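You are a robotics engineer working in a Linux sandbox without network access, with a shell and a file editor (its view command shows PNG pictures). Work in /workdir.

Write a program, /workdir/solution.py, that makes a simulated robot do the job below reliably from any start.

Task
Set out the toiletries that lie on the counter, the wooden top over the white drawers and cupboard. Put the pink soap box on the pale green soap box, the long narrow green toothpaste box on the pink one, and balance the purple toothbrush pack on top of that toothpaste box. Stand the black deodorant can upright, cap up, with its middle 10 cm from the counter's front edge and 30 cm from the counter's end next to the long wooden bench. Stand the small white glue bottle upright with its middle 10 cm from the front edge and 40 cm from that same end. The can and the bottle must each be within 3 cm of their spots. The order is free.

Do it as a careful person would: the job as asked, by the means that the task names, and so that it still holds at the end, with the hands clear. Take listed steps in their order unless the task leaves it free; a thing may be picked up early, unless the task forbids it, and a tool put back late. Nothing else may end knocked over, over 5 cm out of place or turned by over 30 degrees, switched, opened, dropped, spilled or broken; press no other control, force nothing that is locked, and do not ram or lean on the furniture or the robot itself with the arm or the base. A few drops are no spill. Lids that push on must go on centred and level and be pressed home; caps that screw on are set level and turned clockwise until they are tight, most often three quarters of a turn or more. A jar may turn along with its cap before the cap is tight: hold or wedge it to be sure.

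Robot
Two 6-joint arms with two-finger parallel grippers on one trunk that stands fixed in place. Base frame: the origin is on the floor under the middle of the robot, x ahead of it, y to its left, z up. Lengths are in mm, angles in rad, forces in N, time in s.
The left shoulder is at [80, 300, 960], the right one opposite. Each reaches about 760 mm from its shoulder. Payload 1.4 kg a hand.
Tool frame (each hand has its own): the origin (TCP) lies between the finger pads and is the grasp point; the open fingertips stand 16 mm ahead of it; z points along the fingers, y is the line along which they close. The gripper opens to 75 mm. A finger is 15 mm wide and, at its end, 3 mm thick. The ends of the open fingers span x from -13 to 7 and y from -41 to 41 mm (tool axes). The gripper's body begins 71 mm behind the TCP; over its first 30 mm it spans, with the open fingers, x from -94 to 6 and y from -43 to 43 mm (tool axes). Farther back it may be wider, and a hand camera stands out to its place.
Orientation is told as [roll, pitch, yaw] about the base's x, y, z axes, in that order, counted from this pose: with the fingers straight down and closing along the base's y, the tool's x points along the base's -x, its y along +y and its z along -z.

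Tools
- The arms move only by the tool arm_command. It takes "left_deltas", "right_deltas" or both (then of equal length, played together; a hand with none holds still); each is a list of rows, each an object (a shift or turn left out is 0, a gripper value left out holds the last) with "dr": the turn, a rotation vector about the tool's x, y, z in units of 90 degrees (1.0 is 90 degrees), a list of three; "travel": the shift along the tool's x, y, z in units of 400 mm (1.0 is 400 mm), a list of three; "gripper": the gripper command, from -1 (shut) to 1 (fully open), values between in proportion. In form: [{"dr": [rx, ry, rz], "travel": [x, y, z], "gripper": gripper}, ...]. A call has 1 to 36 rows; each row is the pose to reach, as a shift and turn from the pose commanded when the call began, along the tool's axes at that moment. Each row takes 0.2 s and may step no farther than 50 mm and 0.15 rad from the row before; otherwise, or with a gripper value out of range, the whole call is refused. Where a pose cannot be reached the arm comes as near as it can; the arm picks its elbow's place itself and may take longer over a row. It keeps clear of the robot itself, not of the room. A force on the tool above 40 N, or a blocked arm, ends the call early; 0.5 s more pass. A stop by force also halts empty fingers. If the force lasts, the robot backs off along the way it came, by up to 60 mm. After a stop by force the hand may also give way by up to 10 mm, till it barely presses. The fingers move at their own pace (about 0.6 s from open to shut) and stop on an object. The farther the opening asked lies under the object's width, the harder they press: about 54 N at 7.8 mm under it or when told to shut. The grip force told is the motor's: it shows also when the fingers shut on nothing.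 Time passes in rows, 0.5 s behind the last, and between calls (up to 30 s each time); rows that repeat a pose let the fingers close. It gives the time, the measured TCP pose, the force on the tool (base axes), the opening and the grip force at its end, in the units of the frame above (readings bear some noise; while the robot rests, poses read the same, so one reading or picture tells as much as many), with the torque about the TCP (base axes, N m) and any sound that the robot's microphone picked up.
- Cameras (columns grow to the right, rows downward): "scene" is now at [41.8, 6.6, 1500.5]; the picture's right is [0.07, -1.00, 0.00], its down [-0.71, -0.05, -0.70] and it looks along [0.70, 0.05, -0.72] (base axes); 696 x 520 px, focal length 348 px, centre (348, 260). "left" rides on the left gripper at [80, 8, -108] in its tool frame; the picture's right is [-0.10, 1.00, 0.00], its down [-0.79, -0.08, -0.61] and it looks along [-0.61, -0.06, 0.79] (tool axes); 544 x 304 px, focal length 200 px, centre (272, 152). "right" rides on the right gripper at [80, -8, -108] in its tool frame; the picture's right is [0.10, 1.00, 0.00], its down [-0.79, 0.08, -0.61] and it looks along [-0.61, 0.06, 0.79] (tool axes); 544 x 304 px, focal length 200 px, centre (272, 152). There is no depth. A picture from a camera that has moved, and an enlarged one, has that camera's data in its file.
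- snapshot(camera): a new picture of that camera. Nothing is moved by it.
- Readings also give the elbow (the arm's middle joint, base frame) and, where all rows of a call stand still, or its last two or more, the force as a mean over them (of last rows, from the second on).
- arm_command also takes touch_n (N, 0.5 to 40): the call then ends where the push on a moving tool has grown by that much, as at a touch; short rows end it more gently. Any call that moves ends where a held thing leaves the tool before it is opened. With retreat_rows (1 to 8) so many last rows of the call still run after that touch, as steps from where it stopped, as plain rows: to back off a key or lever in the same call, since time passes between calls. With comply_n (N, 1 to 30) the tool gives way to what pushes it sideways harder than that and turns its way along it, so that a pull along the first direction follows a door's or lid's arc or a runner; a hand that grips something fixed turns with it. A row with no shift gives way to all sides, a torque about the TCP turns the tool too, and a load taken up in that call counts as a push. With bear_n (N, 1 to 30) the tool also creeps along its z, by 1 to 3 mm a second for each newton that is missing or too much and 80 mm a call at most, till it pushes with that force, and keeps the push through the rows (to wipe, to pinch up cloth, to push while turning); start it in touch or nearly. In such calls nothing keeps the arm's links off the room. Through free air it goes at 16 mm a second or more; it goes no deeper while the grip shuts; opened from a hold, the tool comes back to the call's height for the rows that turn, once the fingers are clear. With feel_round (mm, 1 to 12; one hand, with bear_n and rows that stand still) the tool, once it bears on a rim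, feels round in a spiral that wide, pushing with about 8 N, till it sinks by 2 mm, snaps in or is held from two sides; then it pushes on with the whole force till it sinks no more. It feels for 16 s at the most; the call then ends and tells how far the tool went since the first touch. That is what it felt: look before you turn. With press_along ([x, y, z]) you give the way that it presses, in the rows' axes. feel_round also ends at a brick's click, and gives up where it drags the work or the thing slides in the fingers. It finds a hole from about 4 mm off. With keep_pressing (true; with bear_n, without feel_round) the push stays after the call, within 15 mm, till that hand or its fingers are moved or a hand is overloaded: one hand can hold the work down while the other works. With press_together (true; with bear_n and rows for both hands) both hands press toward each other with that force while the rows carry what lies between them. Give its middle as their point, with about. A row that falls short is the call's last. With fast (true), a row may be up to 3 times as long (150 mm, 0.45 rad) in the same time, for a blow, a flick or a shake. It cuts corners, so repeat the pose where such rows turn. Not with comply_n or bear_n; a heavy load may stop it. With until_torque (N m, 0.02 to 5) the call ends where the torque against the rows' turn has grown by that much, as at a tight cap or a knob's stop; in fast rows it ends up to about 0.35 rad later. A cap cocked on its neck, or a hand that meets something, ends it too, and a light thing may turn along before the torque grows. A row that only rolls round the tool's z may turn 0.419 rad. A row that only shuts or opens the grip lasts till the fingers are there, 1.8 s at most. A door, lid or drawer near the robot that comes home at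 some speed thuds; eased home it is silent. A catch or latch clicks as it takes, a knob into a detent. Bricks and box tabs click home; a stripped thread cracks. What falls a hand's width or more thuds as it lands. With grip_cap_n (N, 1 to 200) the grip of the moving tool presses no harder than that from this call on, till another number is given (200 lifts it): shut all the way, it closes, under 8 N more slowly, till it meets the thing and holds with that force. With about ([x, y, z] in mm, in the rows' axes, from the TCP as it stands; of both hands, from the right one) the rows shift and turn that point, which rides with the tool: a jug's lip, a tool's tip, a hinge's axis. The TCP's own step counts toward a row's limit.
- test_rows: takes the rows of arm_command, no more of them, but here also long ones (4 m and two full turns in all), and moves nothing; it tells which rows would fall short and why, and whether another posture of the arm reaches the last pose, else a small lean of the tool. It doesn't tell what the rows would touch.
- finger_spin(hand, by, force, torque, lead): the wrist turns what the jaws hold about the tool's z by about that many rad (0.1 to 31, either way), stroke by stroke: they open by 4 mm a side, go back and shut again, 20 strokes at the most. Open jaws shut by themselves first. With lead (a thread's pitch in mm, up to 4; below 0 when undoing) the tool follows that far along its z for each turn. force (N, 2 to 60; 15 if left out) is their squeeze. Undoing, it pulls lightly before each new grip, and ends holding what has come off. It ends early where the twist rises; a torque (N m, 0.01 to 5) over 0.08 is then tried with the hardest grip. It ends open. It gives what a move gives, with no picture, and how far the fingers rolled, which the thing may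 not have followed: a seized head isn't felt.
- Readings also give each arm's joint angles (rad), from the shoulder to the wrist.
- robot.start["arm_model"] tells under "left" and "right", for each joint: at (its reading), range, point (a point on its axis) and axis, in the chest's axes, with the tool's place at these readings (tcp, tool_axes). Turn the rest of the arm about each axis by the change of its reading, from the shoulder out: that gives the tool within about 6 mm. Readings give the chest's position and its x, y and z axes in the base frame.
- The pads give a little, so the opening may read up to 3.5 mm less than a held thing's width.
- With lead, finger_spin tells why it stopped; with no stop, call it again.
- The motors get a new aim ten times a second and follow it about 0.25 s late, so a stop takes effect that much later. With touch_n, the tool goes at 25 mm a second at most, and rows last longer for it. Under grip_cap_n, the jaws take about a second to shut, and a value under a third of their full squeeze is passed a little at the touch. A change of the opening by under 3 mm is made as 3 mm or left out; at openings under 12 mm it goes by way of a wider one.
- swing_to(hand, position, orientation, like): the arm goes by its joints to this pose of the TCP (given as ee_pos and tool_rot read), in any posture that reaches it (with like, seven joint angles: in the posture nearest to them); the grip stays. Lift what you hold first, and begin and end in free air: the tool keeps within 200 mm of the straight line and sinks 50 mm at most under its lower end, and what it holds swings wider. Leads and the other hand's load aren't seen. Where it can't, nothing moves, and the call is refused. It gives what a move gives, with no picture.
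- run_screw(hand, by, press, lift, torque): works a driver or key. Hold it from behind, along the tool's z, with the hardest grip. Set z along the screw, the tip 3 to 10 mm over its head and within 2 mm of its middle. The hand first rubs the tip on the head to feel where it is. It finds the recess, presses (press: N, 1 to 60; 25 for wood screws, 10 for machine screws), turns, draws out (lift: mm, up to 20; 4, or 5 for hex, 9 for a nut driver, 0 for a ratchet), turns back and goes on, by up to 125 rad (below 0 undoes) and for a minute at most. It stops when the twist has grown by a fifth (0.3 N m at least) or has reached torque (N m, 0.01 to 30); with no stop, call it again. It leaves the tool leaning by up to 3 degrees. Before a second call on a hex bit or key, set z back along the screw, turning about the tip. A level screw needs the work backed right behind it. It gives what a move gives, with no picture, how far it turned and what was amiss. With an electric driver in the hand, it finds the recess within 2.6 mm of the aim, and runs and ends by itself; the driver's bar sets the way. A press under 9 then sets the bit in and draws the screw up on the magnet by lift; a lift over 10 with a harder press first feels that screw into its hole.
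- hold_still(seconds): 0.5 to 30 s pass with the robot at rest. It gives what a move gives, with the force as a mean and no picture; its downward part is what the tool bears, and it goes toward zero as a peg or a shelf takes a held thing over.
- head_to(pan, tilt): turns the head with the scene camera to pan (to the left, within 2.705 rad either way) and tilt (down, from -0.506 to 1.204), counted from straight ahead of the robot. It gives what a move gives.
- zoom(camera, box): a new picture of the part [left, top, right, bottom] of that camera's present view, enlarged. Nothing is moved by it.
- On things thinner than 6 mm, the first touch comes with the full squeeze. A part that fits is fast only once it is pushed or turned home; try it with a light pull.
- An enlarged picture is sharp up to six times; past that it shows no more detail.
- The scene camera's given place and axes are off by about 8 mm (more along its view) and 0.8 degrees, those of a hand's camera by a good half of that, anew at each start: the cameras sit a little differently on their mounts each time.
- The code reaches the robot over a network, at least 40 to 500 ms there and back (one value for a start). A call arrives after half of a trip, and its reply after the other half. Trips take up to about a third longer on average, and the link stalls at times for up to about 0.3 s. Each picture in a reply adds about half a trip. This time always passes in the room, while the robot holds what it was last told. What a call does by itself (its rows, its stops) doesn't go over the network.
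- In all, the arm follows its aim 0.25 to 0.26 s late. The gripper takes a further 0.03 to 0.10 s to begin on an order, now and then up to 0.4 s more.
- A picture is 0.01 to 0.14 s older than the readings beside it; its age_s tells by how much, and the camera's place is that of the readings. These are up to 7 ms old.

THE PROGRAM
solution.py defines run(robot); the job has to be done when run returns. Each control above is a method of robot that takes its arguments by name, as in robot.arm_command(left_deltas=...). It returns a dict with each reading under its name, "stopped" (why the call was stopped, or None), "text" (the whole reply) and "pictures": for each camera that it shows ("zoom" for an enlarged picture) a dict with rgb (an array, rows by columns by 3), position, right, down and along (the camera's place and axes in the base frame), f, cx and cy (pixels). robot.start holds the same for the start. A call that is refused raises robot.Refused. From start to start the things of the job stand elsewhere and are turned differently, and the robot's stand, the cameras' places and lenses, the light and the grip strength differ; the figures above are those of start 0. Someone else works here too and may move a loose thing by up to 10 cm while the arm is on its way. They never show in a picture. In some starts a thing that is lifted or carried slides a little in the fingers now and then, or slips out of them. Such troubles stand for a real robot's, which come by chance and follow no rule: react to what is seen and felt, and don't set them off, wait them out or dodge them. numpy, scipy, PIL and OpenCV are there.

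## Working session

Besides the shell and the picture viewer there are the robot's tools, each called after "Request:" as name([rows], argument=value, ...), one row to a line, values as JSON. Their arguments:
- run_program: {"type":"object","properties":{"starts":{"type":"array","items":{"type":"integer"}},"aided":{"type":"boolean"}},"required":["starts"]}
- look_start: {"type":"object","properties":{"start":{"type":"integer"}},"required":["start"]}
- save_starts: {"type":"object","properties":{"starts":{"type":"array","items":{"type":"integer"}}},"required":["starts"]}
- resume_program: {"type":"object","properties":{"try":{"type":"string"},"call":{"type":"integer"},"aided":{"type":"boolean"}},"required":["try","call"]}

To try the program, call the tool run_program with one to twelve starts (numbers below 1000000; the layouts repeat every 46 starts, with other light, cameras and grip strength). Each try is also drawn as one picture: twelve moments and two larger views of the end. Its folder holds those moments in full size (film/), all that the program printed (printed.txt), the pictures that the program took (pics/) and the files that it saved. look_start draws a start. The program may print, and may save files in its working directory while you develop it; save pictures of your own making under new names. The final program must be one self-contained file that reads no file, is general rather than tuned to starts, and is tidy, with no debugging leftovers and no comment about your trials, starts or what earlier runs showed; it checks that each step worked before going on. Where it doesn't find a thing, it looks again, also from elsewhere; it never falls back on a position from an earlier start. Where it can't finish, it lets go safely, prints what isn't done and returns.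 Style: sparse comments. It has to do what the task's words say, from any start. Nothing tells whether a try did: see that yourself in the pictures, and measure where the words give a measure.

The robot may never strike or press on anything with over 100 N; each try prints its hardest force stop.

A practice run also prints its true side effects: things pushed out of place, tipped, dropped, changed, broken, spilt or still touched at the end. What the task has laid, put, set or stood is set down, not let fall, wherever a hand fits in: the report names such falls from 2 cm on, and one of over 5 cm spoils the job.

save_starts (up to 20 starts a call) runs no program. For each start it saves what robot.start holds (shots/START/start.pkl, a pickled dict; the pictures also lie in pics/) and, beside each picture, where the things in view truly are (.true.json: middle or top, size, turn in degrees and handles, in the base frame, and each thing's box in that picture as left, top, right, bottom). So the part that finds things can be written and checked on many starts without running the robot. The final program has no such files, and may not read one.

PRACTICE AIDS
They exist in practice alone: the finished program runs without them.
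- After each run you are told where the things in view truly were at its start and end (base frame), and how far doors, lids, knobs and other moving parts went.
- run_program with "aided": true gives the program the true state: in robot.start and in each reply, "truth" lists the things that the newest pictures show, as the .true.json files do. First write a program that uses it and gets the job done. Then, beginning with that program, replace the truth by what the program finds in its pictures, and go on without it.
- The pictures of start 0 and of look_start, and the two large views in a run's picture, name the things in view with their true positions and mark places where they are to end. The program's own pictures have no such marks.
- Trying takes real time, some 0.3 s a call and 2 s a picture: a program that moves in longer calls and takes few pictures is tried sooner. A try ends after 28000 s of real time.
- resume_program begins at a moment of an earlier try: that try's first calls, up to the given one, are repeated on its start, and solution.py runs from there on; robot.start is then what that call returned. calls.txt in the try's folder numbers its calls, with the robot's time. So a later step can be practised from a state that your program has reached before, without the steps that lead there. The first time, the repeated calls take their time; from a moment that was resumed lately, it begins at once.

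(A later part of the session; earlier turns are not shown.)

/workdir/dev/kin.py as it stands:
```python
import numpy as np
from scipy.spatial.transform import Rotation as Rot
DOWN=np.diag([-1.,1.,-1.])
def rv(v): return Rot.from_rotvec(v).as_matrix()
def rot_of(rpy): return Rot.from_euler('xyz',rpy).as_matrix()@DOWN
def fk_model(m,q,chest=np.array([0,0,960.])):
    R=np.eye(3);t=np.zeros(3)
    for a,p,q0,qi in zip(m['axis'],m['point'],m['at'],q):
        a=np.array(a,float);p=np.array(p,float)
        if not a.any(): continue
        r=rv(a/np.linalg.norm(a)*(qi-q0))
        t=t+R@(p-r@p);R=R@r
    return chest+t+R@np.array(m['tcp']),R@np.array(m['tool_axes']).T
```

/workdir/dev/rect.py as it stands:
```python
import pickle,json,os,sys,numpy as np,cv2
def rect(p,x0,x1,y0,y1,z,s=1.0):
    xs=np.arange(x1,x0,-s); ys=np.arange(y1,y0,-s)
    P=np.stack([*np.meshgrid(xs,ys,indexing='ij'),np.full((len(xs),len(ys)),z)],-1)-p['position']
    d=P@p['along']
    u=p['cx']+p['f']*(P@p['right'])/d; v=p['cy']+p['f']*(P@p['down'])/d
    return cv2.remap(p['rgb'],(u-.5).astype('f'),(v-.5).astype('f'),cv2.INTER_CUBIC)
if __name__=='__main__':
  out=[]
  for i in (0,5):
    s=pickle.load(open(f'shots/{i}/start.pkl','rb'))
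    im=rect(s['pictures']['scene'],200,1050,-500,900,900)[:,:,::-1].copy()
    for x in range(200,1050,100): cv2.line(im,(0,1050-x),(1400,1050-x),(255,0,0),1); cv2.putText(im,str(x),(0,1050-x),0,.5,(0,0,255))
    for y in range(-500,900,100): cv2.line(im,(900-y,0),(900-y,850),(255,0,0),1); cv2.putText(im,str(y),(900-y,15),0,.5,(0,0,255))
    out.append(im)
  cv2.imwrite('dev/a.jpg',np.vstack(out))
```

View /workdir/runs/005_start1/film.png

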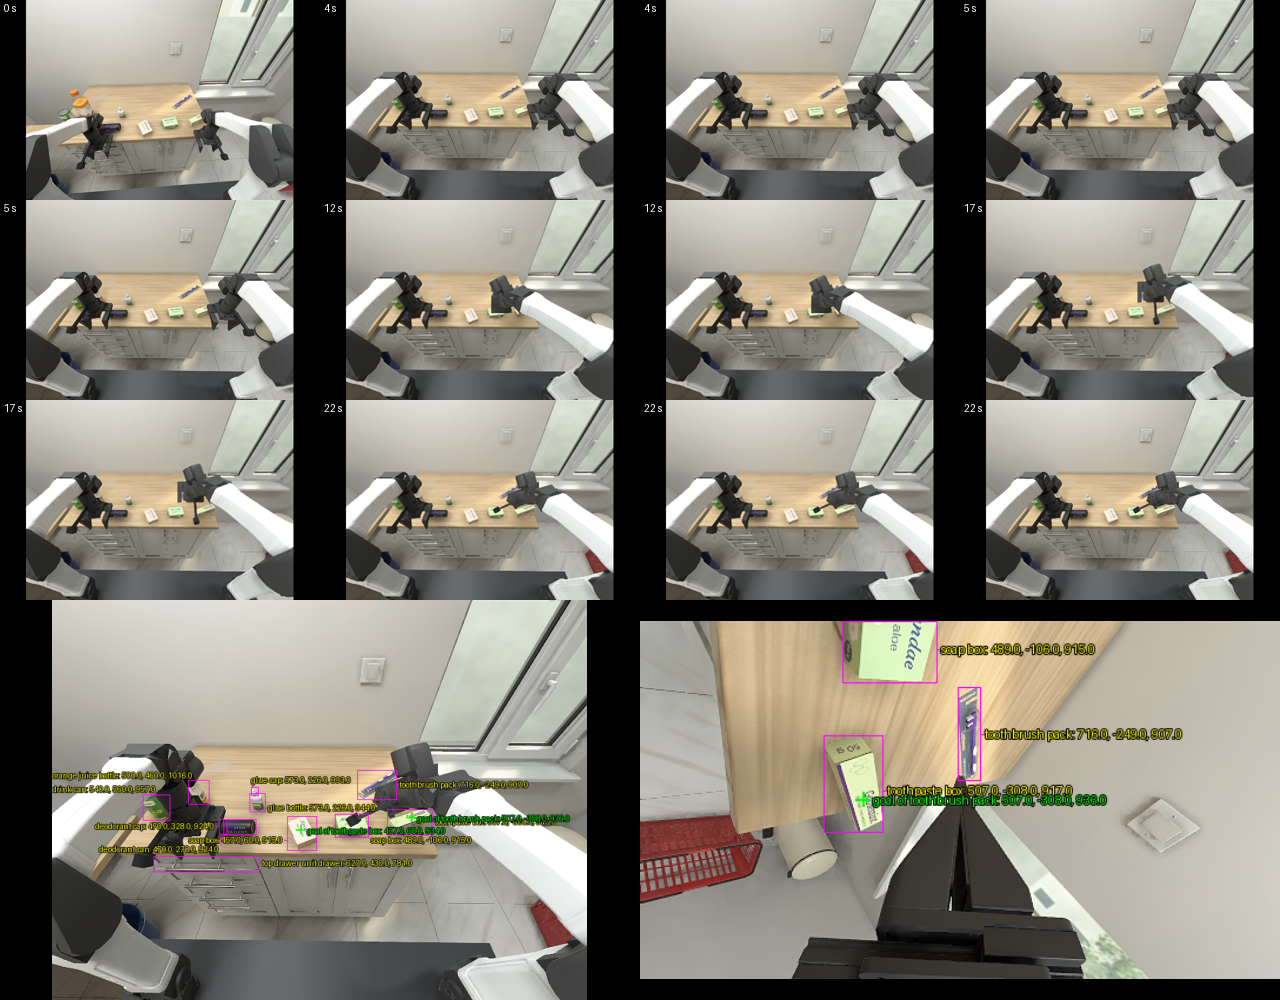

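```bash
cd /workdir; python3 -c "
import cv2,numpy as np
d='runs/005_start1/pics/'
I=[cv2.imread(d+f'{n:03d}_zoom.png') for n in (5,12,19,26)]
cv2.imwrite('dev/a.jpg',np.vstack([np.hstack(I[:2]),np.hstack(I[2:])]))
"
```

```text
(no output)
```

View /workdir/dev/a.jpg

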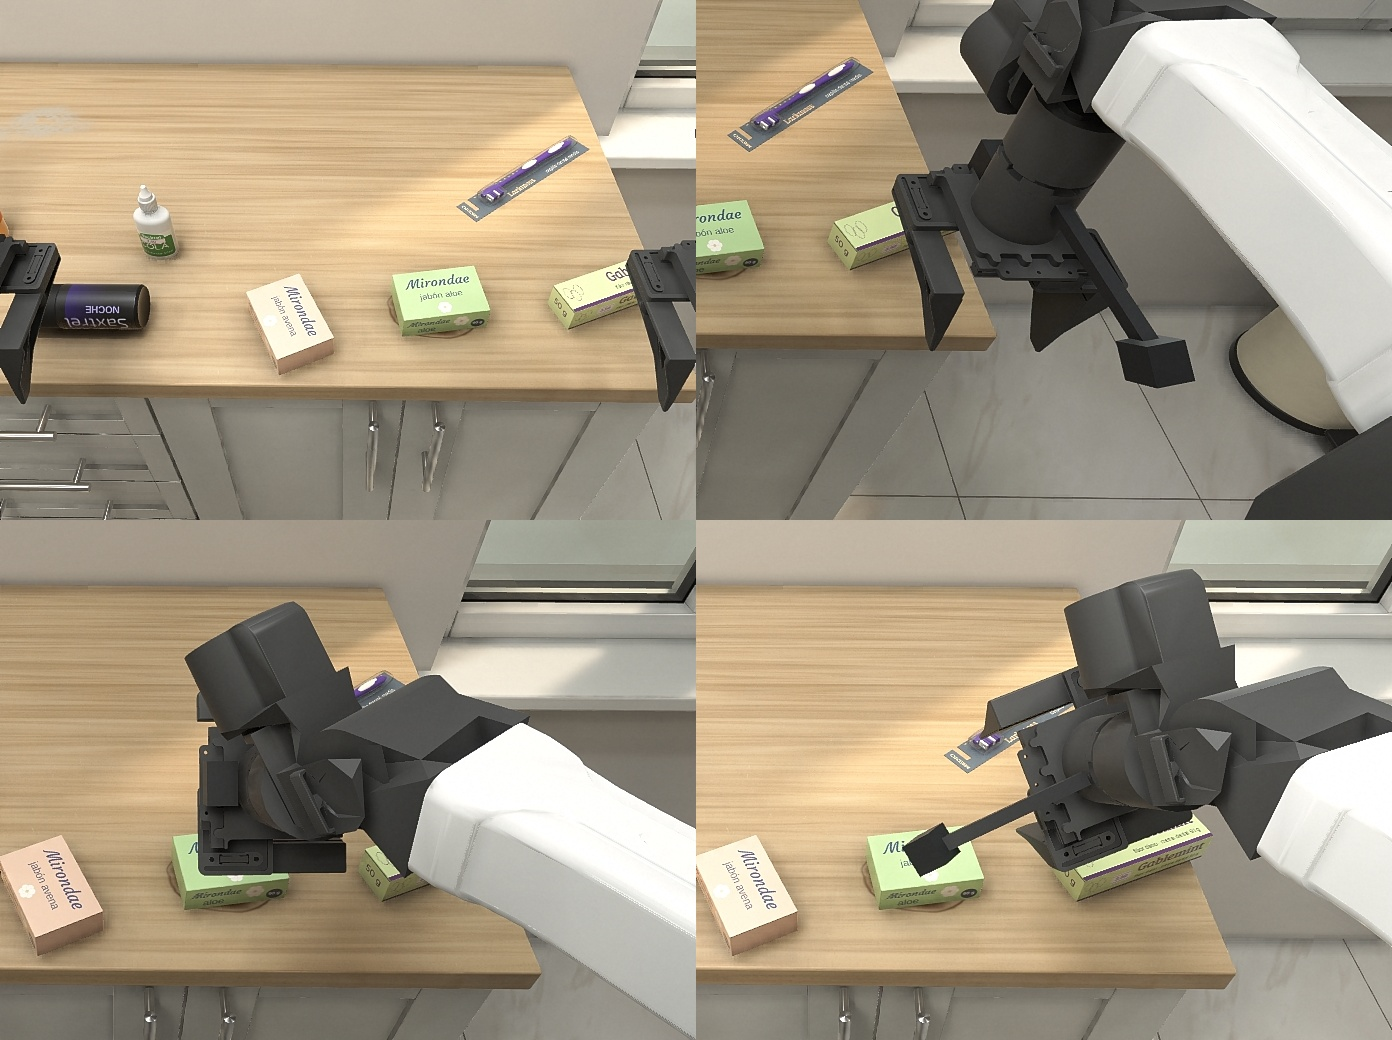

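```bash
cd /workdir; cat >> dev/kin.py <<'E'

SIDE={'left':-1.0,'right':1.0}
def rx(a): return Rot.from_rotvec(np.multiply.outer(a,[1.,0,0])).as_matrix()
def ry(a): return Rot.from_rotvec(np.multiply.outer(a,[0,1.,0])).as_matrix()
def rz(a): return Rot.from_rotvec(np.multiply.outer(a,[0,0,1.])).as_matrix()
L1,L2,BEND,L3,TOOL=264.0,252.25,0.2402,73.9,np.array([44.0,0,166.4])
LO=np.array([-2.5,-1.5,0.40,-1.536,-1.536,-2.06]);HI=np.array([2.5,2.05,3.0,1.536,1.536,2.06])
def wrap(a): return (a+np.pi)%(2*np.pi)-np.pi
def ik(h,p,R):
    base=np.array([60,-300*SIDE[h],960.])
    w=p-R@TOOL-base
    az=np.arctan2(w[:,1],w[:,0]); M=rz(-az)@R
    pitch=np.arctan2(M[:,0,2],M[:,2,2])%(2*np.pi); yaw=-np.arcsin(np.clip(M[:,1,2],-1,1)); roll=np.arctan2(M[:,1,0],M[:,1,1])
    r=np.hypot(w[:,0],w[:,1])-20-L3*np.sin(pitch); z=w[:,2]-L3*np.cos(pitch)
    c=(r*r+z*z-L1*L1-L2*L2)/(2*L1*L2); e=np.arccos(np.clip(c,-1,1))
    sh=np.arctan2(r,z)-np.arctan2(L2*np.sin(e),L1+L2*np.cos(e))
    q=np.stack([az,sh,e+BEND,pitch-sh-e-BEND,yaw,roll],1)
    return q,np.minimum(q-LO,HI-q).min(1)
def fk(h,q):
    base=np.array([60,-300*SIDE[h],960.])
    az,sh,el,wr,yaw,roll=q.T; P=sh+el+wr
    R=rz(az)@ry(P)@rx(yaw)@rz(roll)
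    r=20+L1*np.sin(sh)+L2*np.sin(sh+el-BEND)+L3*np.sin(P); z=L1*np.cos(sh)+L2*np.cos(sh+el-BEND)+L3*np.cos(P)
    return base+np.stack([r*np.cos(az),r*np.sin(az),z],1)+R@TOOL,R
def qof(h,j):
    s=SIDE[h]; return np.array([s*j[0],j[1],j[3],j[4],s*(j[5]-np.pi/2),s*j[6]])
E
cat > dev/lay.py <<'E'
import pickle,json,os,numpy as np
def layout(i):
    T={}
    for c in ['scene','left','right']:
        for t in json.load(open(f'/workdir/shots/{i}/pics/000_{c}.true.json'))['things']:
            T[(t['name'],tuple(t.get('centre',t.get('top',[]))))]=t
    return name_truth(T.values())
def name_truth(L):
    o={}
    soaps=sorted([t for t in L if t['name']=='soap box'],key=lambda t:-t['centre'][1])
    if len(soaps)==2: o['pink'],o['green']=soaps
    for t in L:
        k={'toothpaste box':'paste','toothbrush pack':'pack','deodorant can':'can','deodorant cap':'cap','glue bottle':'glue','orange juice bottle':'juice','drink can':'drink','counter':'counter'}.get(t['name'])
        if k:o[k]=t
    return o
IDS=[i for i in range(46) if i not in (11,30,34)]+[76]
E
cat > dev/t2.py <<'E'
import pickle,sys,os;sys.path.insert(0,'dev')
from kin import *
from lay import *
np.set_printoptions(precision=3,suppress=True,linewidth=150)
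log=pickle.load(open('runs/005_start1/log.pkl','rb'))
e=0
for n,k,r in log:
    if 'right_ee_pos' in r:
        for h in SIDE:
            q=qof(h,r[h+'_joint angles']);p,R=fk(h,q[None]);q2,m=ik(h,np.array([r[h+'_ee_pos']]),rot_of(r[h+'_tool_rot'])[None])
            e=max(e,np.abs(p-r[h+'_ee_pos']).max(),100*np.abs(q2-q).max())
print('max err',e)
def mintilt(h,c,yaw,z,side=0,off=0):
    best=None
    for th in sorted(range(-70,71,5),key=abs):
      for o in ([0] if not off else [-off,0,off]):
        for s in ([0] if not side else [-side,0,side]):
          for fl in (0,np.pi):
            R=rz(np.radians(yaw)+fl)@ry(-np.radians(th))@rx(np.radians(s))@DOWN
            p=np.array([c[0]+o*np.cos(np.radians(yaw)),c[1]+o*np.sin(np.radians(yaw)),z])
            q,m=ik(h,np.array([p,p+[0,0,25]]),np.array([R,R]))
            if m.min()>0.03: return th
    return '--'
for i in IDS:
    L=layout(i); o=f'{i:2d} '
    for k,hs,z in (('pink',('left','right'),922),('paste',('right',),922),('pack',('right',),918)):
        t=L[k]
        for h in hs: o+=f"{k}{h[0]} {mintilt(h,t['centre'],t['yaw'],z):>4}/{mintilt(h,t['centre'],t['yaw'],z,10,40 if k=='pack' else 15):>4} "
    g=L['green']['centre']
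    o+=f"green r: L{np.hypot(g[0]-60,g[1]-300):.0f} R{np.hypot(g[0]-60,g[1]+300):.0f}"
    g=L['pack']['centre'];o+=f" pack r{np.hypot(g[0]-60,g[1]+300):.0f} rel{(L['pack']['yaw']-np.degrees(np.arctan2(g[1]+300,g[0]-60))+90)%180-90:.0f}"
    print(o)
E
python3 dev/t2.py
```

```text
max err 0.6061454505950223
 0 pinkl    0/   0 pinkr   20/  10 paster    0/   0 packr  -40/ -10 green r: L498 R380 pack r580 rel60
 1 pinkl  -10/   0 pinkr   25/  20 paster    0/   0 packr   --/  60 green r: L591 R471 pack r658 rel-55
 2 pinkl   35/  20 pinkr   20/  15 paster   20/  10 packr   --/  -- green r: L652 R481 pack r674 rel-65
 3 pinkl   20/  10 pinkr   40/  30 paster   10/   5 packr   --/  70 green r: L673 R484 pack r667 rel-60
 4 pinkl  -35/ -10 pinkr   40/  25 paster   --/ -15 packr   --/  -- green r: L663 R545 pack r777 rel52
 5 pinkl   15/   0 pinkr   15/   5 paster  -40/   0 packr   --/  70 green r: L658 R405 pack r647 rel64
 6 pinkl    5/   0 pinkr  -10/   0 paster    0/   0 packr  -55/ -20 green r: L536 R405 pack r576 rel-66
 7 pinkl    0/   0 pinkr   20/  15 paster   25/  10 packr   60/  45 green r: L610 R455 pack r652 rel-34
 8 pinkl  -20/ -20 pinkr   20/   5 paster    0/   0 packr  -45/ -15 green r: L625 R373 pack r589 rel60
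 9 pinkl   30/  25 pinkr   --/ -20 paster   10/   5 packr   --/  55 green r: L709 R422 pack r661 rel-50
10 pinkl   10/   0 pinkr   40/  35 paster   30/  25 packr   70/  60 green r: L600 R451 pack r723 rel17
12 pinkl   30/  20 pinkr   30/  20 paster   10/   5 packr   --/  -- green r: L588 R493 pack r585 rel-86
13 pinkl    5/   0 pinkr  -15/   0 paster    0/   0 packr   40/  25 green r: L559 R361 pack r571 rel45
14 pinkl    0/   0 pinkr   25/  10 paster  -15/   0 packr   --/ -55 green r: L574 R433 pack r614 rel-70
15 pinkl   15/   5 pinkr   35/  20 paster    0/   0 packr   65/  45 green r: L559 R415 pack r649 rel-44
16 pinkl   10/   0 pinkr   35/  30 paster    0/   0 packr   30/  20 green r: L536 R483 pack r552 rel0
17 pinkl    0/   0 pinkr   50/  40 paster    0/   0 packr   60/  45 green r: L552 R415 pack r658 rel-38
18 pinkl   45/  40 pinkr   25/  10 paster  -50/ -10 packr   --/  65 green r: L712 R496 pack r709 rel42
19 pinkl    0/   0 pinkr   40/  30 paster    0/   0 packr   --/ -55 green r: L580 R407 pack r577 rel80
20 pinkl    0/   0 pinkr   --/ -55 paster    0/   0 packr   --/ -70 green r: L507 R461 pack r592 rel79
21 pinkl   20/  15 pinkr    5/   0 paster   -5/   0 packr   55/  40 green r: L585 R400 pack r659 rel12
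22 pinkl   20/  10 pinkr   --/   0 paster   --/ -55 packr   --/  -- green r: L625 R409 pack r664 rel82
23 pinkl  -10/   0 pinkr   25/  20 paster    0/   0 packr   60/  45 green r: L589 R437 pack r673 rel-21
24 pinkl   20/  15 pinkr  -60/ -30 paster   30/  25 packr   --/  65 green r: L613 R505 pack r663 rel58
25 pinkl   --/ -10 pinkr   20/  15 paster    0/   0 packr   55/  40 green r: L624 R436 pack r639 rel32
26 pinkl  -45/   0 pinkr   25/  25 paster   10/  10 packr   70/  50 green r: L684 R453 pack r664 rel44
27 pinkl    5/   0 pinkr   --/   0 paster    0/   0 packr   45/  30 green r: L625 R418 pack r611 rel32
28 pinkl   25/  10 pinkr  -35/  -5 paster    5/   0 packr   55/  40 green r: L644 R377 pack r632 rel-42
29 pinkl  -20/   0 pinkr   35/  25 paster   35/  30 packr   55/  40 green r: L590 R403 pack r652 rel-30
31 pinkl   --/  -- pinkr   15/  10 paster   10/   0 packr   55/  35 green r: L663 R443 pack r613 rel43
32 pinkl  -10/   0 pinkr   25/  25 paster   10/   0 packr   --/  -- green r: L685 R366 pack r648 rel-87
33 pinkl   10/   0 pinkr  -40/ -15 paster    0/   0 packr   --/  -- green r: L523 R500 pack r604 rel80
35 pinkl   25/  20 pinkr   --/ -10 paster   25/  15 packr   --/ -55 green r: L611 R467 pack r641 rel65
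36 pinkl    0/   0 pinkr   30/  25 paster    0/   0 packr   --/  70 green r: L551 R462 pack r648 rel-65
37 pinkl  -10/   0 pinkr   25/  25 paster    0/   0 packr   60/  45 green r: L588 R450 pack r656 rel-39
38 pinkl   15/   5 pinkr   --/ -45 paster   10/   5 packr   60/  45 green r: L615 R454 pack r646 rel38
39 pinkl   20/  10 pinkr   --/ -70 paster    5/   5 packr   --/  -- green r: L567 R494 pack r711 rel-88
40 pinkl  -10/   0 pinkr   30/  20 paster    0/   0 packr   55/  40 green r: L530 R446 pack r644 rel34
41 pinkl  -15/   0 pinkr   20/  15 paster    0/   0 packr   50/  45 green r: L581 R410 pack r659 rel-4
42 pinkl  -40/   0 pinkr   25/  15 paster   --/  -- packr   --/ -10 green r: L691 R426 pack r539 rel79
43 pinkl   30/  20 pinkr  -70/ -15 paster   40/  30 packr   70/  55 green r: L645 R434 pack r706 rel29
44 pinkl  -10/   0 pinkr   40/  20 paster    0/   0 packr   50/ -25 green r: L594 R434 pack r583 rel53
45 pinkl   20/  15 pinkr  -10/   0 paster   --/   0 packr   --/  -- green r: L711 R375 pack r540 rel-89
76 pinkl   20/  10 pinkr   --/   0 paster   10/   5 packr   60/  40 green r: L608 R460 pack r614 rel50
```

```bash
cd /workdir; cat > dev/basic.py <<'E'
import pickle,time
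LOG=[]
class B:
    def __init__(s,robot):
        s.robot=robot;s.r=robot.start;LOG.append(('start',{},robot.start,robot.start))
    def call(s,n,**k):
        r=getattr(s.robot,n)(**k)
        if 'left_ee_pos' in r: s.r=r
        LOG.append((n,k,r,{a:b for a,b in s.r.items() if a!='pictures'}))
        if r['stopped'] or 'reach' in r['text']: print(n,r['stopped'],[l for l in r['text'].split('\n') if 'reach' in l])
        return r
    def pose(s,h): return np.array(s.r[h+'_ee_pos']),rot_of(s.r[h+'_tool_rot'])
    def q(s,h):
        p,R=s.pose(h);return ik(h,p[None],R[None])[0][0]
    def rows(s,h,ps,Rs):
        p0,R0=s.pose(h)
        return [{'travel':list(R0.T@(p-p0)/400),'dr':list(Rot.from_matrix(R0.T@R).as_rotvec()/(np.pi/2))} for p,R in zip(ps,Rs)]
    def joint(s,h,q1,grip=None):
        q0=s.q(h)
        for n in range(1,37):
            p,R=fk(h,q0+np.linspace(0,1,n+1)[:,None]*(q1-q0))
            if np.linalg.norm(np.diff(p,axis=0),axis=1).max()<40 and Rot.from_matrix(R[1:]@R[:-1].transpose(0,2,1)).magnitude().max()<.13: break
        rows=s.rows(h,p[1:],R[1:])
        if grip is not None:
            rows+=[dict(rows[-1]) for _ in range(3)]
            for r in rows:r['gripper']=grip
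        return s.call('arm_command',**{h+'_deltas':rows})
    def to(s,h,p,R,grip=None):
        q,m=ik(h,np.array([p],float),R[None])
        if m[0]<0: print('unreachable',h,p,q);return None
        return s.joint(h,q[0],grip)
    def line(s,h,p,R=None,step=35,grip=None,**k):
        p0,R0=s.pose(h); R=R0 if R is None else R
        w=Rot.from_matrix(R0.T@R).as_rotvec();d=np.array(p)-p0
        n=int(max(1,np.ceil(np.linalg.norm(d)/step),np.ceil(np.linalg.norm(w)/.12)))
        t=np.arange(1,n+1)/n
        rows=s.rows(h,p0+t[:,None]*d,R0@rv(t[:,None]*w))
        if grip is not None:
            for r in rows:r['gripper']=grip
        return s.call('arm_command',**{h+'_deltas':rows},**k)
    def park(s,h):
        s.joint(h,np.array([-SIDE[h]*1.15,-.35,1.75,1.2,0,0]))
    def rise(s,h):
        p,R=s.pose(h)
        if p[2]<1000: s.line(h,[p[0]-10,p[1],1015])
    def zoom(s,c,p,size,cam='scene'):
        q=np.array(p)-c['position']; d=q@c['along']
        u=c['cx']+c['f']*(q@c['right'])/d; v=c['cy']+c['f']*(q@c['down'])/d; a=c['f']*size/2/d;b=a*.747
        return s.call('zoom',camera=cam,box=[int(max(0,u-a)),int(max(0,v-b)),int(min(696,u+a)),int(min(520,v+b))])
def name_truth(L):
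    o={}
    soaps=sorted([t for t in L if t['name']=='soap box'],key=lambda t:-t['centre'][1])
    if len(soaps)==2: o['pink'],o['green']=soaps
    for t in L:
        k={'toothpaste box':'paste','toothbrush pack':'pack','deodorant can':'can','deodorant cap':'cap','glue bottle':'glue','orange juice bottle':'juice','drink can':'drink','counter':'counter'}.get(t['name'])
        if k:o[k]=t
    return o
E
cat > dev/e2.py <<'E'
def run(robot):
    b=B(robot)
    for h in SIDE: b.rise(h); b.park(h)
    b.call('head_to',pan=0.15,tilt=0.85)
    r=b.call('snapshot',camera='scene');c=r['pictures']['scene']
    print(type(r['truth']), r['truth'] if not isinstance(r['truth'],list) else r['truth'][0])
    T=name_truth(r['truth'])
    for k in ('pack','can','glue'): b.zoom(c,T[k]['centre'],280)
    h='right'
    b.joint(h,np.array([0.3,-.35,1.4,0.9,0,0]))
    p=np.array([380,130,1230.]);z=np.array([0,1.,0]);v=p-z*110-c['position'];v[1]=0;v/=np.linalg.norm(v)
    for x in (v,np.cross(v,z),-np.cross(v,z)):
        R=np.stack([x,np.cross(z,x),z],1)
        for g in (1,-1):
            if b.to(h,p,R,g): b.to(h,p,R); b.zoom(c,p-z*130,440)
    b.call('snapshot',camera='right')
    b.joint(h,np.array([0.0,-.35,1.4,0.9,0,0]),1)
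    b.call('snapshot',camera='right')
    R=ry(-.6)@DOWN
    b.to(h,[600,-250,1000],R); r=b.call('snapshot',camera='right')
    b.call('zoom',camera='right',box=[136,76,408,228])
    pickle.dump(LOG,open('log.pkl','wb'))
E
cat dev/kin.py dev/basic.py dev/e2.py > solution.py
```

```text
(no output)
```

Request:
run_program(starts=[1], aided=true)

```text
start 1: the program ran to its end; ended at 34 s after 28 calls; force stops 0; side effects: none; picture: runs/006_start1/film.png
truly, at the start (base frame, mm): soap box middle [457.0, 60.0, 915.0], turned -154.0 degrees; soap box middle [489.0, -106.0, 915.0], turned -81.0 degrees; toothpaste box middle [507.0, -308.0, 917.0], turned -68.0 degrees; toothbrush pack middle [716.0, -249.0, 907.0], turned -51.0 degrees; deodorant can middle [470.0, 278.0, 924.0], turned 180.0 degrees; counter top [668.0, 130.0, 900.0], turned 90.0 degrees; glue bottle middle [573.0, 226.0, 944.0], turned -97.0 degrees; deodorant cap middle [470.0, 328.0, 924.0], turned 180.0 degrees; glue cap middle [573.0, 226.0, 993.0], turned -97.0 degrees; orange juice bottle middle [580.0, 460.0, 1016.0], turned -100.0 degrees; drink can middle [540.0, 560.0, 957.0], turned -100.0 degrees; top drawer unit drawer middle [627.0, 430.0, 781.0], slid to 0.0 (shut 0.0, open 475.0); right stock cupboard door middle [427.0, -219.0, 511.0], turned to 0.0 degrees (shut 0.0, open 108.0); lid middle [580.0, 460.0, 1129.0], turned -100.0 degrees; second drawer unit drawer middle [627.0, 430.0, 637.0], slid to 0.0 (shut 0.0, open 475.0)
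truly, at the end (base frame, mm): soap box middle [457.0, 60.0, 915.0], turned -154.0 degrees; soap box middle [489.0, -106.0, 915.0], turned -81.0 degrees; toothpaste box middle [507.0, -308.0, 917.0], turned -68.0 degrees; toothbrush pack middle [716.0, -249.0, 907.0], turned -51.0 degrees; deodorant can middle [470.0, 278.0, 924.0], turned 180.0 degrees; counter top [668.0, 130.0, 900.0], turned 90.0 degrees; glue bottle middle [573.0, 226.0, 944.0], turned -97.0 degrees; deodorant cap middle [470.0, 328.0, 924.0], turned 180.0 degrees; drink can middle [540.0, 560.0, 957.0], turned -100.0 degrees; lid middle [580.0, 460.0, 1129.0], turned -100.0 degrees; orange juice bottle middle [580.0, 460.0, 1016.0], turned -100.0 degrees
truly, parts that move: top drawer unit drawer slides from 0 (shut) to 475 (open) mm: 0 at the start, 0 to 0 on the way, 0 at the end; right stock cupboard door turns from 0 (shut) to 108 (open) degrees: 0 at the start, 0 to 0 on the way, 0 at the end; second drawer unit drawer slides from 0 (shut) to 475 (open) mm: 0 at the start, 0 to 0 on the way, 0 at the end
<class 'list'> {'name': 'soap box', 'centre': [457.0, 60.0, 915.0], 'size': [96.0, 64.0, 31.0], 'yaw': -154.0, 'tilt': 0, 'foot_top_z': [900.0, 931.0]}
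unreachable right [ 380.  130. 1230.] [[ 0.73267667  0.18710231  1.71962558 -0.33593156 -0.83811966 -2.48008379]]
unreachable right [ 380.  130. 1230.] [[ 0.73267667  0.18710231  1.71962558 -0.33593156 -0.83811966 -2.48008379]]
```

```bash
cd /workdir; cat > dev/t3.py <<'E'
import pickle,sys,os,cv2;sys.path.insert(0,'dev')
from kin import *
log=pickle.load(open('runs/006_start1/log.pkl','rb'))
def proj(c,P):
    q=np.asarray(P)-c['position'];d=q@c['along'];return np.stack([c['cx']+c['f']*(q@c['right'])/d,c['cy']+c['f']*(q@c['down'])/d],-1)
Z=[(list(r['pictures'].values())[0],st) for n,k,r,st in log[1:] if r.get('pictures')]
print(len(Z))
I=[z[0]['rgb'][:,:,::-1].copy() for z in Z]
cv2.imwrite('dev/a.jpg',np.vstack([np.hstack(I[:2]),np.hstack(I[2:4])]))
out=[]
for j,(c,st) in enumerate(Z[4:8]):
    p=np.array(st['right_ee_pos']);R=rot_of(st['right_tool_rot'])
    # orthographic resample onto the tool's mid plane
    ax=1 if j<2 else 0
    zs=np.arange(40,-320,-.5);us=np.arange(-140,140,.5)
    P=p+zs[None,:,None]*R[:,2]+us[:,None,None]*R[:,ax]+(-44*R[:,0] if 0 else 0)
    uv=proj(c,P).astype('f');im=cv2.remap((255*(c['rgb']/255.)**.6).astype('u1')[:,:,::-1].copy(),uv[...,0],uv[...,1],1)
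    for z in range(40,-320,-40): cv2.line(im,(2*(40-z),0),(2*(40-z),560),(0,0,255));cv2.putText(im,str(z),(2*(40-z),12),0,.4,(0,0,255))
    for u in range(-120,140,40): cv2.line(im,(0,2*(u+140)),(720,2*(u+140)),(0,0,255));cv2.putText(im,str(u),(0,2*(u+140)),0,.4,(0,0,255))
    print(R.T@(c['position']-p))
    out.append(im)
cv2.imwrite('dev/b.jpg',np.vstack([np.hstack(out[:2]),np.hstack(out[2:4])]))
cv2.imwrite('dev/c.jpg',np.vstack([np.hstack(I[8:10]),np.hstack(I[10:12])]))
E
python3 dev/t3.py
```

```text
12
[-431.96584107   -3.43723264 -119.13533306]
[-436.14940982    1.39750772 -118.5350551 ]
[   1.03604793  430.72485058 -116.25110622]
[-7.88095622e-02  4.34140733e+02 -1.17470667e+02]
```

View /workdir/dev/a.jpg

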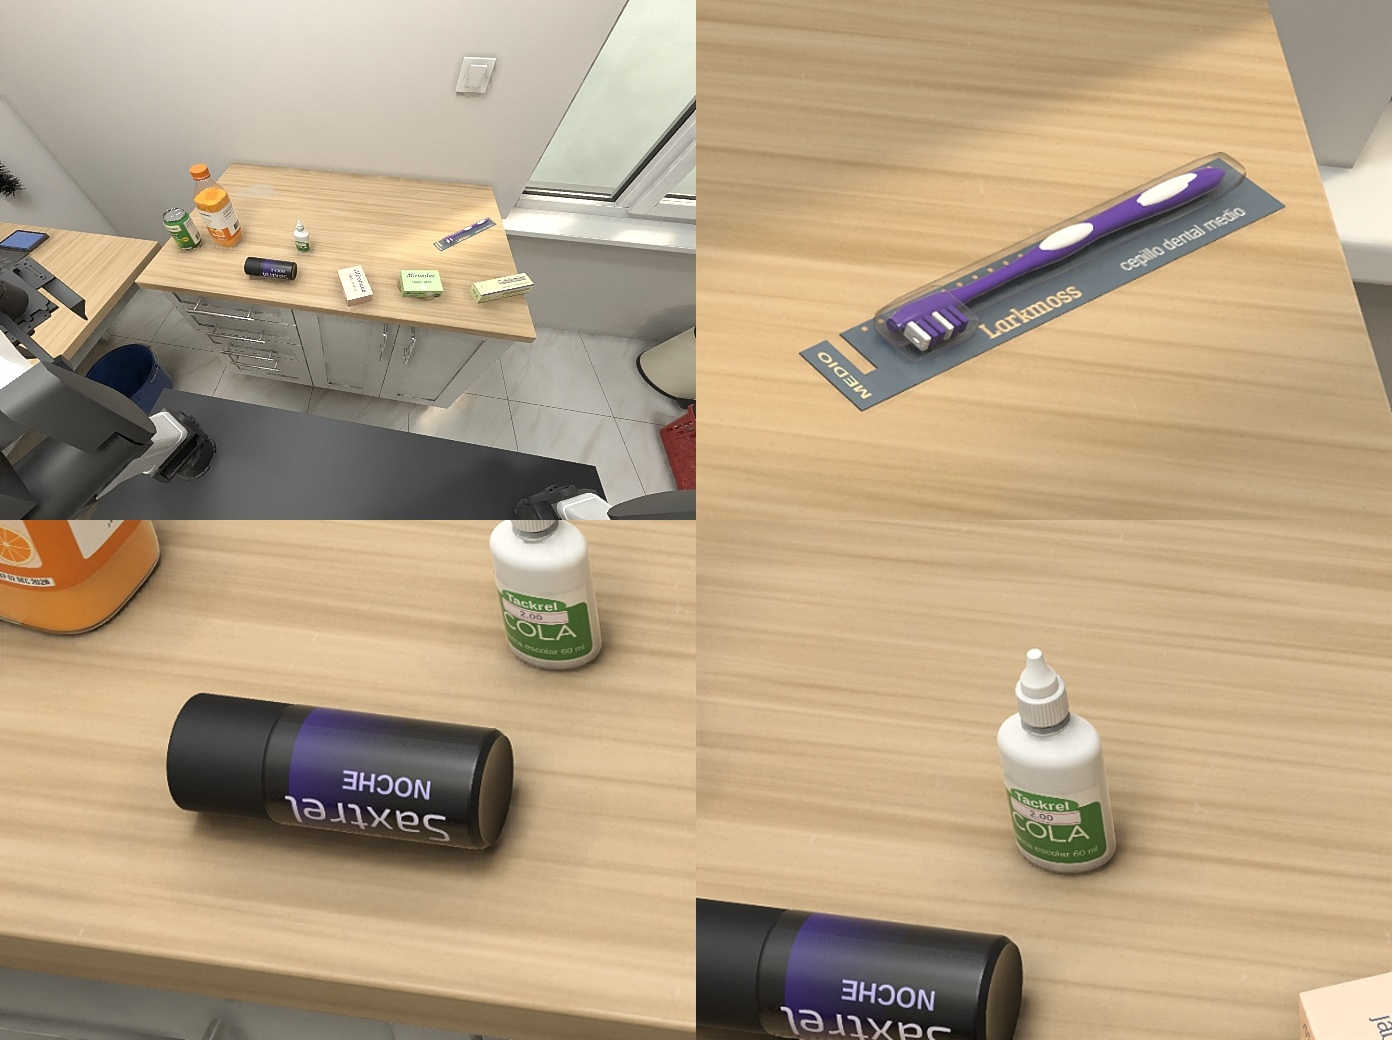

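View /workdir/dev/b.jpg

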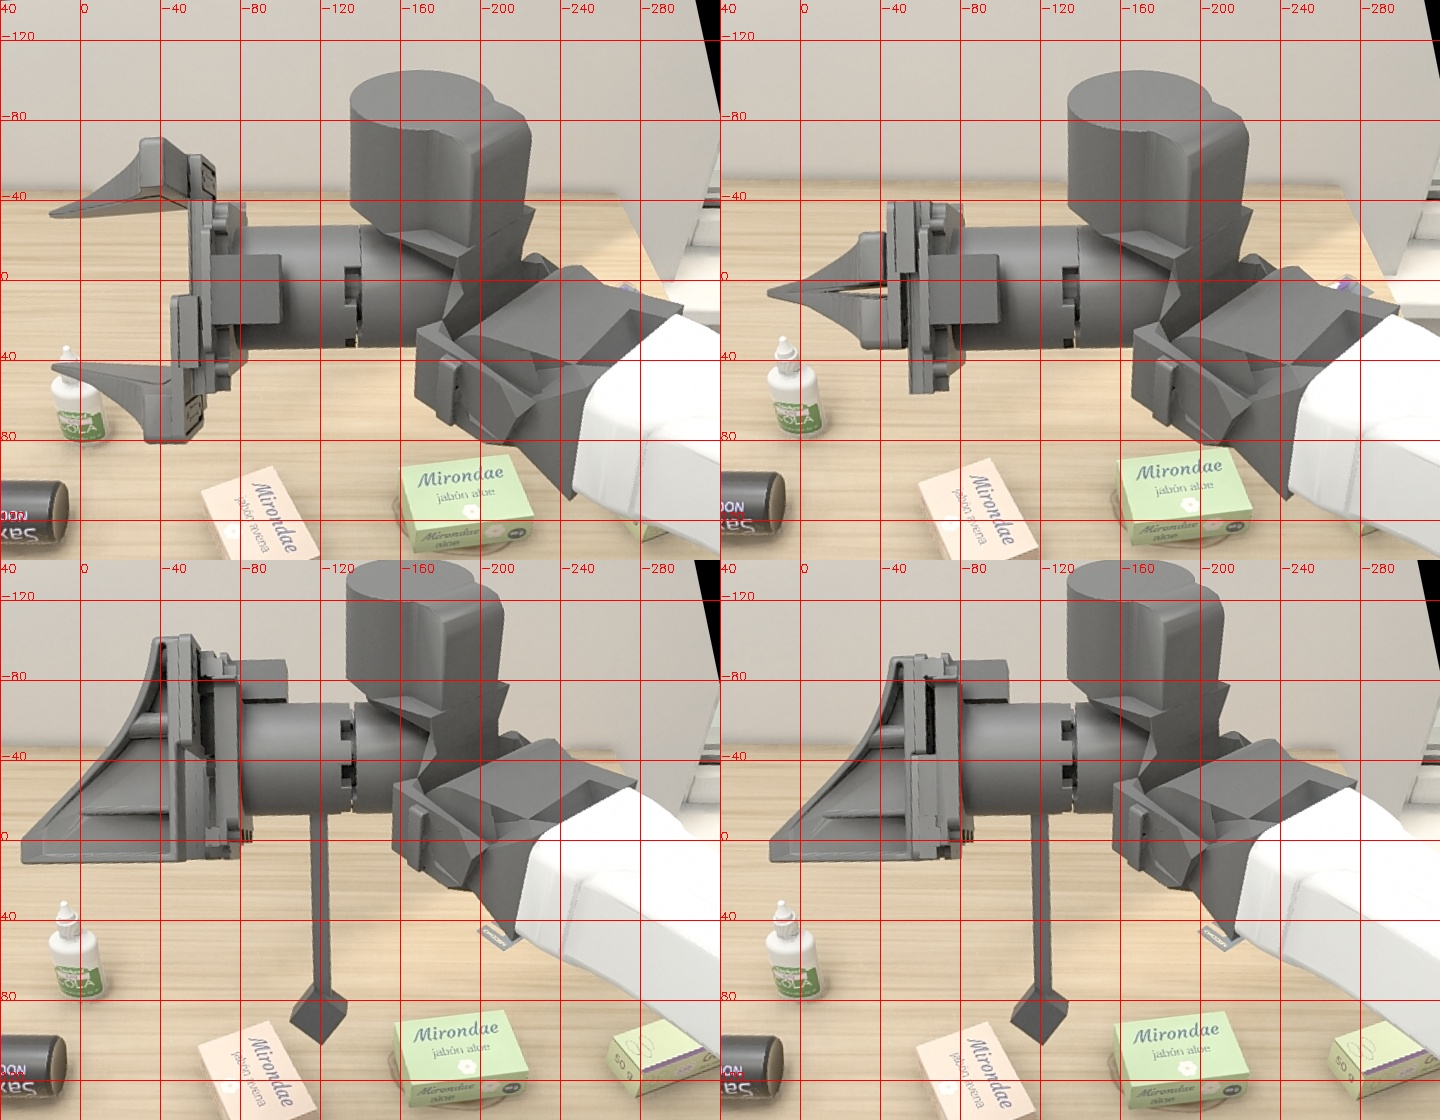

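View /workdir/dev/c.jpg

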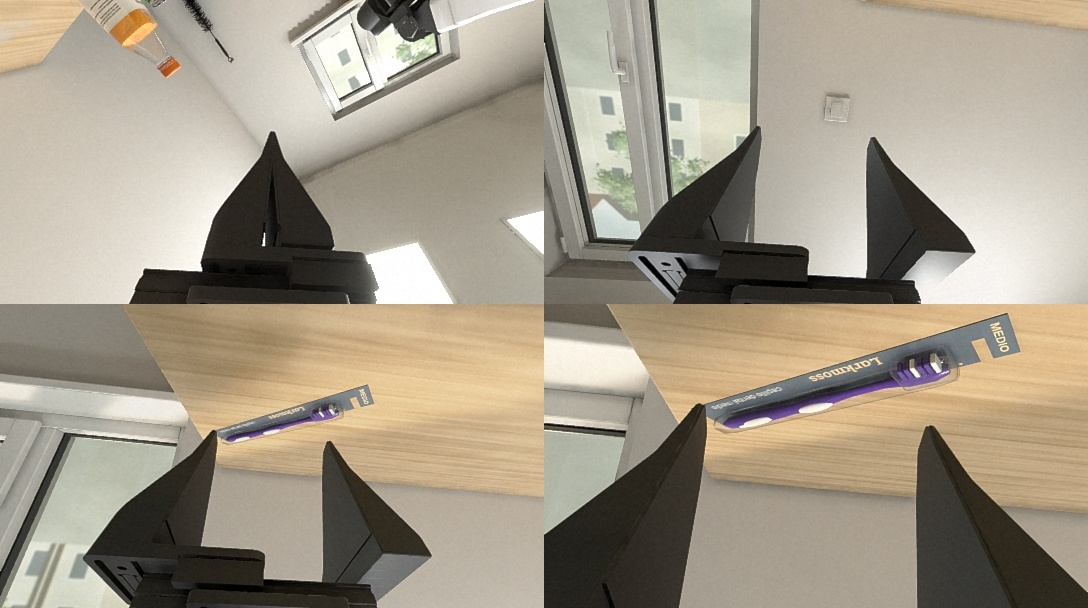

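```bash
cd /workdir; df -h . | tail -1; free -g | head -2; cat > dev/t4.py <<'E'
import pickle,sys,os,cv2;sys.path.insert(0,'dev')
from rect import rect
import numpy as np
log=pickle.load(open('runs/006_start1/log.pkl','rb'))
Z=[(list(r['pictures'].values())[0],st) for n,k,r,st in log[1:] if r.get('pictures')]
im=rect(Z[0][0],-200,1100,-900,1300,900,2)[:,:,::-1].copy()
for x in range(-200,1100,100): cv2.line(im,(0,(1100-x)//2),(1400,(1100-x)//2),(255,0,0),1); cv2.putText(im,str(x),(0,(1100-x)//2),0,.4,(0,0,255))
for y in range(-900,1300,100): cv2.line(im,((1300-y)//2,0),((1300-y)//2,850),(255,0,0),1); cv2.putText(im,str(y),((1300-y)//2,15),0,.4,(0,0,255))
cv2.imwrite('dev/a.jpg',im)
E
python3 dev/t4.py; cat runs/006_start1/calls.txt | head -12; ls runs/006_start1/pics
```

```text
/dev/vda        252G  1.6G   80G   2% /
               total        used        free      shared  buff/cache   available
Mem:               3           0           3           0           0           3
1 1.4 s arm_command
2 4.0 s arm_command
3 5.3 s arm_command
4 7.9 s arm_command
5 9.1 s head_to
6 9.2 s snapshot
7 9.3 s zoom
8 9.4 s zoom
9 9.5 s zoom
10 12.7 s arm_command
11 16.7 s arm_command
12 17.5 s arm_command
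000_left.json
000_left.png
000_right.json
000_right.png
000_scene.json
000_scene.png
007_scene.json
007_scene.png
008_zoom.json
008_zoom.png
009_zoom.json
009_zoom.png
010_zoom.json
010_zoom.png
015_zoom.json
015_zoom.png
018_zoom.json
018_zoom.png
022_zoom.json
022_zoom.png
025_zoom.json
025_zoom.png
026_right.json
026_right.png
029_right.json
029_right.png
031_right.json
031_right.png
032_zoom.json
032_zoom.png
```

View /workdir/dev/a.jpg

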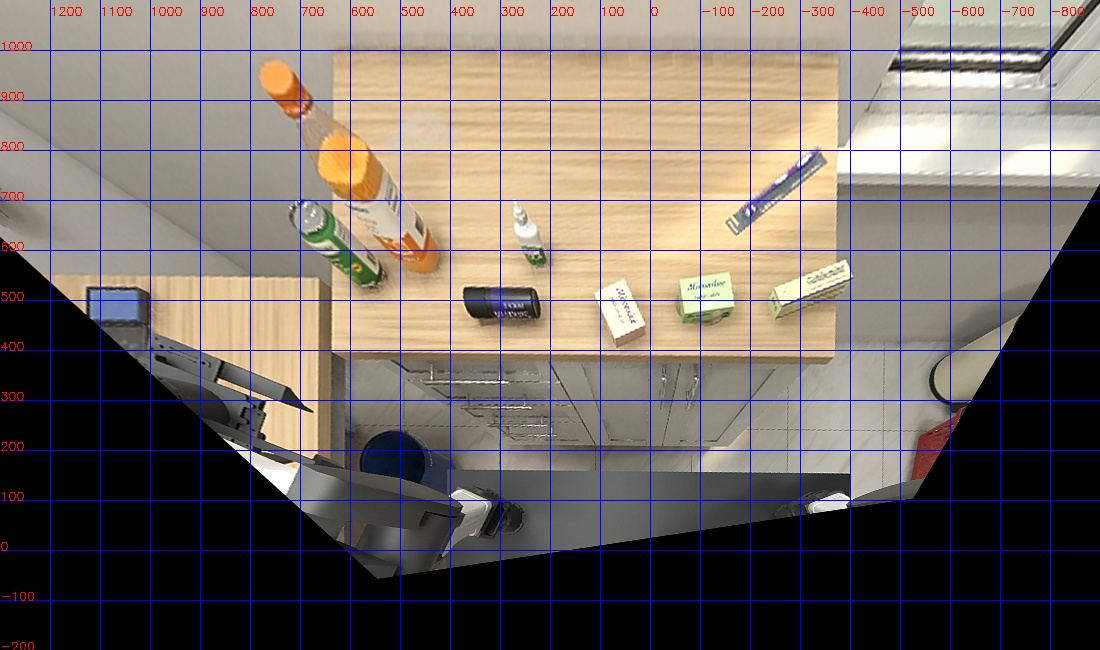

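```bash
cd /workdir; cat > dev/col.py <<'E'

def _span(a,b,n): return np.linspace(a,b,n)
def hand_points(opening):
    g=opening/2; P=[]
    for s in (-1,1):
        for z,back,thick in ((16,-2,3),(4,-13,7),(-8,-25,12),(-20,-38,18),(-32,-58,25),(-44,-88,28),(-62,-88,24)):
            for x in np.linspace(7,back,2+int((7-back)/22)):
                P+=[(x,s*(g+(0 if z>-10 else 3)),z,0),(x,s*(g+thick),z,0)]
    P+=[(x,y,z,0) for x in (6,-19,-44,-69,-92) for y in (-44,-22,0,22,44) for z in (-64,)]
    P+=[(x,y,-82,0) for x in (6,-92) for y in (-44,0,44)]
    P+=[(-44,0,z,30) for z in (-100,-130,-160)]+[(-78,0,-92,16)]
    P+=[(x,0,-118,7) for x in (0,22,44,66)]+[(86,0,-117,20)]
    return np.array(P,float)
def arm_points(h,q):
    base=np.array([60,-300*SIDE[h],960.])
    az,sh,el,wr=q.T[:4]; P=sh+el+wr
    out=np.stack([np.cos(az),np.sin(az),0*az],1);up=np.array([0,0,1.])
    d=lambda a: np.sin(a)[:,None]*out+np.cos(a)[:,None]*up
    S=base+20*out;E=S+L1*d(sh);J=E+L2*d(sh+el-BEND);W=J+L3*d(P);side=d(P-np.pi/2)
    pts=[S+(E-S)*t for t in (.5,.75,1)]+[E+(J-E)*t for t in (.2,.4,.6,.8,1)]+[(J+W)/2,W+55*side,W+80*side,W-40*side]
    return np.stack(pts,1),np.array([42,45,52,48,42,42,42,45,45,36,36,28.])
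def sdf(P,solid):
    c,R,half,round_=solid
    d=np.abs((P-c)@R)
    if round_: d=np.stack([np.hypot(d[...,0],d[...,1])-half[0],d[...,2]-half[2]],-1)
    else: d=d-half
    return np.linalg.norm(np.maximum(d,0),axis=-1)+np.minimum(d.max(-1),0)
def clearance(h,q,opening,solids):
    p,R=fk(h,q);H=hand_points(opening)
    A,ra=arm_points(h,q)
    P=np.concatenate([p[:,None]+H[:,:3]@R.transpose(0,2,1),A],1);r=np.r_[H[:,3],ra]
    return np.min([(sdf(P,s)-r).min(1) for s in solids],0)
def truth_solids(T):
    S={}
    for k,t in T.items():
        if k=='counter': S[k]=(np.array(t['top'])-[0,0,450],np.eye(3),np.array([295,500,450.]),False)
        elif k=='can': S[k]=(np.array(t['centre'])+[0,6,0],rx(-np.pi/2),np.array([24.5,24.5,64]),True)
        elif k=='glue': S[k]=(np.array(t['centre'])+[0,0,10],np.eye(3),np.array([21,21,54.]),True)
        elif k!='cap': S[k]=(np.array(t['centre']),rz(np.radians(t['yaw'])),np.array(t['size'])/2,k in('juice','drink'))
    return S
E
cat > dev/e3.py <<'E'
def run(robot):
    b=B(robot);rng=np.random.default_rng(int(robot.start['pictures']['scene']['f']*10))
    for h in SIDE: b.rise(h); b.park(h)
    b.call('head_to',pan=0.15,tilt=0.85)
    r=b.call('snapshot',camera='scene');c=r['pictures']['scene']
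    T=name_truth(r['truth'])
    if 'counter' not in T:
        x,y,_=T['can']['centre'];T['counter']={'top':[x+198,y-148,900]}
    S=truth_solids(T);C=np.array(T['counter']['top'])
    b.zoom(c,C+[-100,0,0],1350)
    b.zoom(c,C+[-130,240,0],720);b.zoom(c,C+[-130,-240,0],720)
    for k in ('pink','green','paste','pack','can','glue'): b.zoom(c,T[k]['centre'],300)
    def free(h,a,bq,m=12):
        q=a+np.linspace(0,1,30)[:,None]*(bq-a)
        return clearance(h,q,75,S.values()).min()>m
    def go(h,q1):
        q0=b.q(h)
        for u in (0,.15,.3,.5,.7):
            v0=q0-[0,u,0,0,0,0];v1=q1-[0,u,0,0,0,0]
            if free(h,q0,v0) and free(h,v0,v1,30 if u else 15) and free(h,v1,q1):
                if u: b.joint(h,v0);b.joint(h,v1)
                b.joint(h,q1);return True
        return False
    for h,ks in (('left',('can','glue','pink')),('right',('pink','green','paste','pack'))):
        b.call('snapshot',camera=h);b.call('zoom',camera=h,box=[181,90,363,192])
        for k in ks:
            t=T[k];N=600
            yaw=np.radians(t['yaw'] if k not in('can',) else 90)+np.pi*rng.integers(0,2,N)
            if k in('glue','pack','green'): yaw=rng.uniform(-1.5,1.5,N)
            th=rng.uniform(-.6,1.0,N)
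            R=rz(yaw)@ry(-th)@rx(rng.uniform(-.1,.1,N))@DOWN
            p=np.array(t['centre'])+[0,0,10+(60 if k=='green' else 0)]-R[:,:,2]*45+[0,0,25]
            q,m=ik(h,p,R);ok=(m>.06)&(clearance(h,q,75,S.values())>16)
            if not ok.any(): print('none',k);continue
            i=np.flatnonzero(ok)[0]
            if go(h,q[i]):
                b.call('snapshot',camera=h);LOG[-1][1]['target']=k
                b.zoom(c,t['centre'],500)
        go(h,np.array([-SIDE[h]*1.15,-.35,1.75,1.2,0,0]))
    pickle.dump(LOG,open('log.pkl','wb'))
E
cat dev/kin.py dev/basic.py dev/col.py dev/e3.py > solution.py
```

```text
(no output)
```

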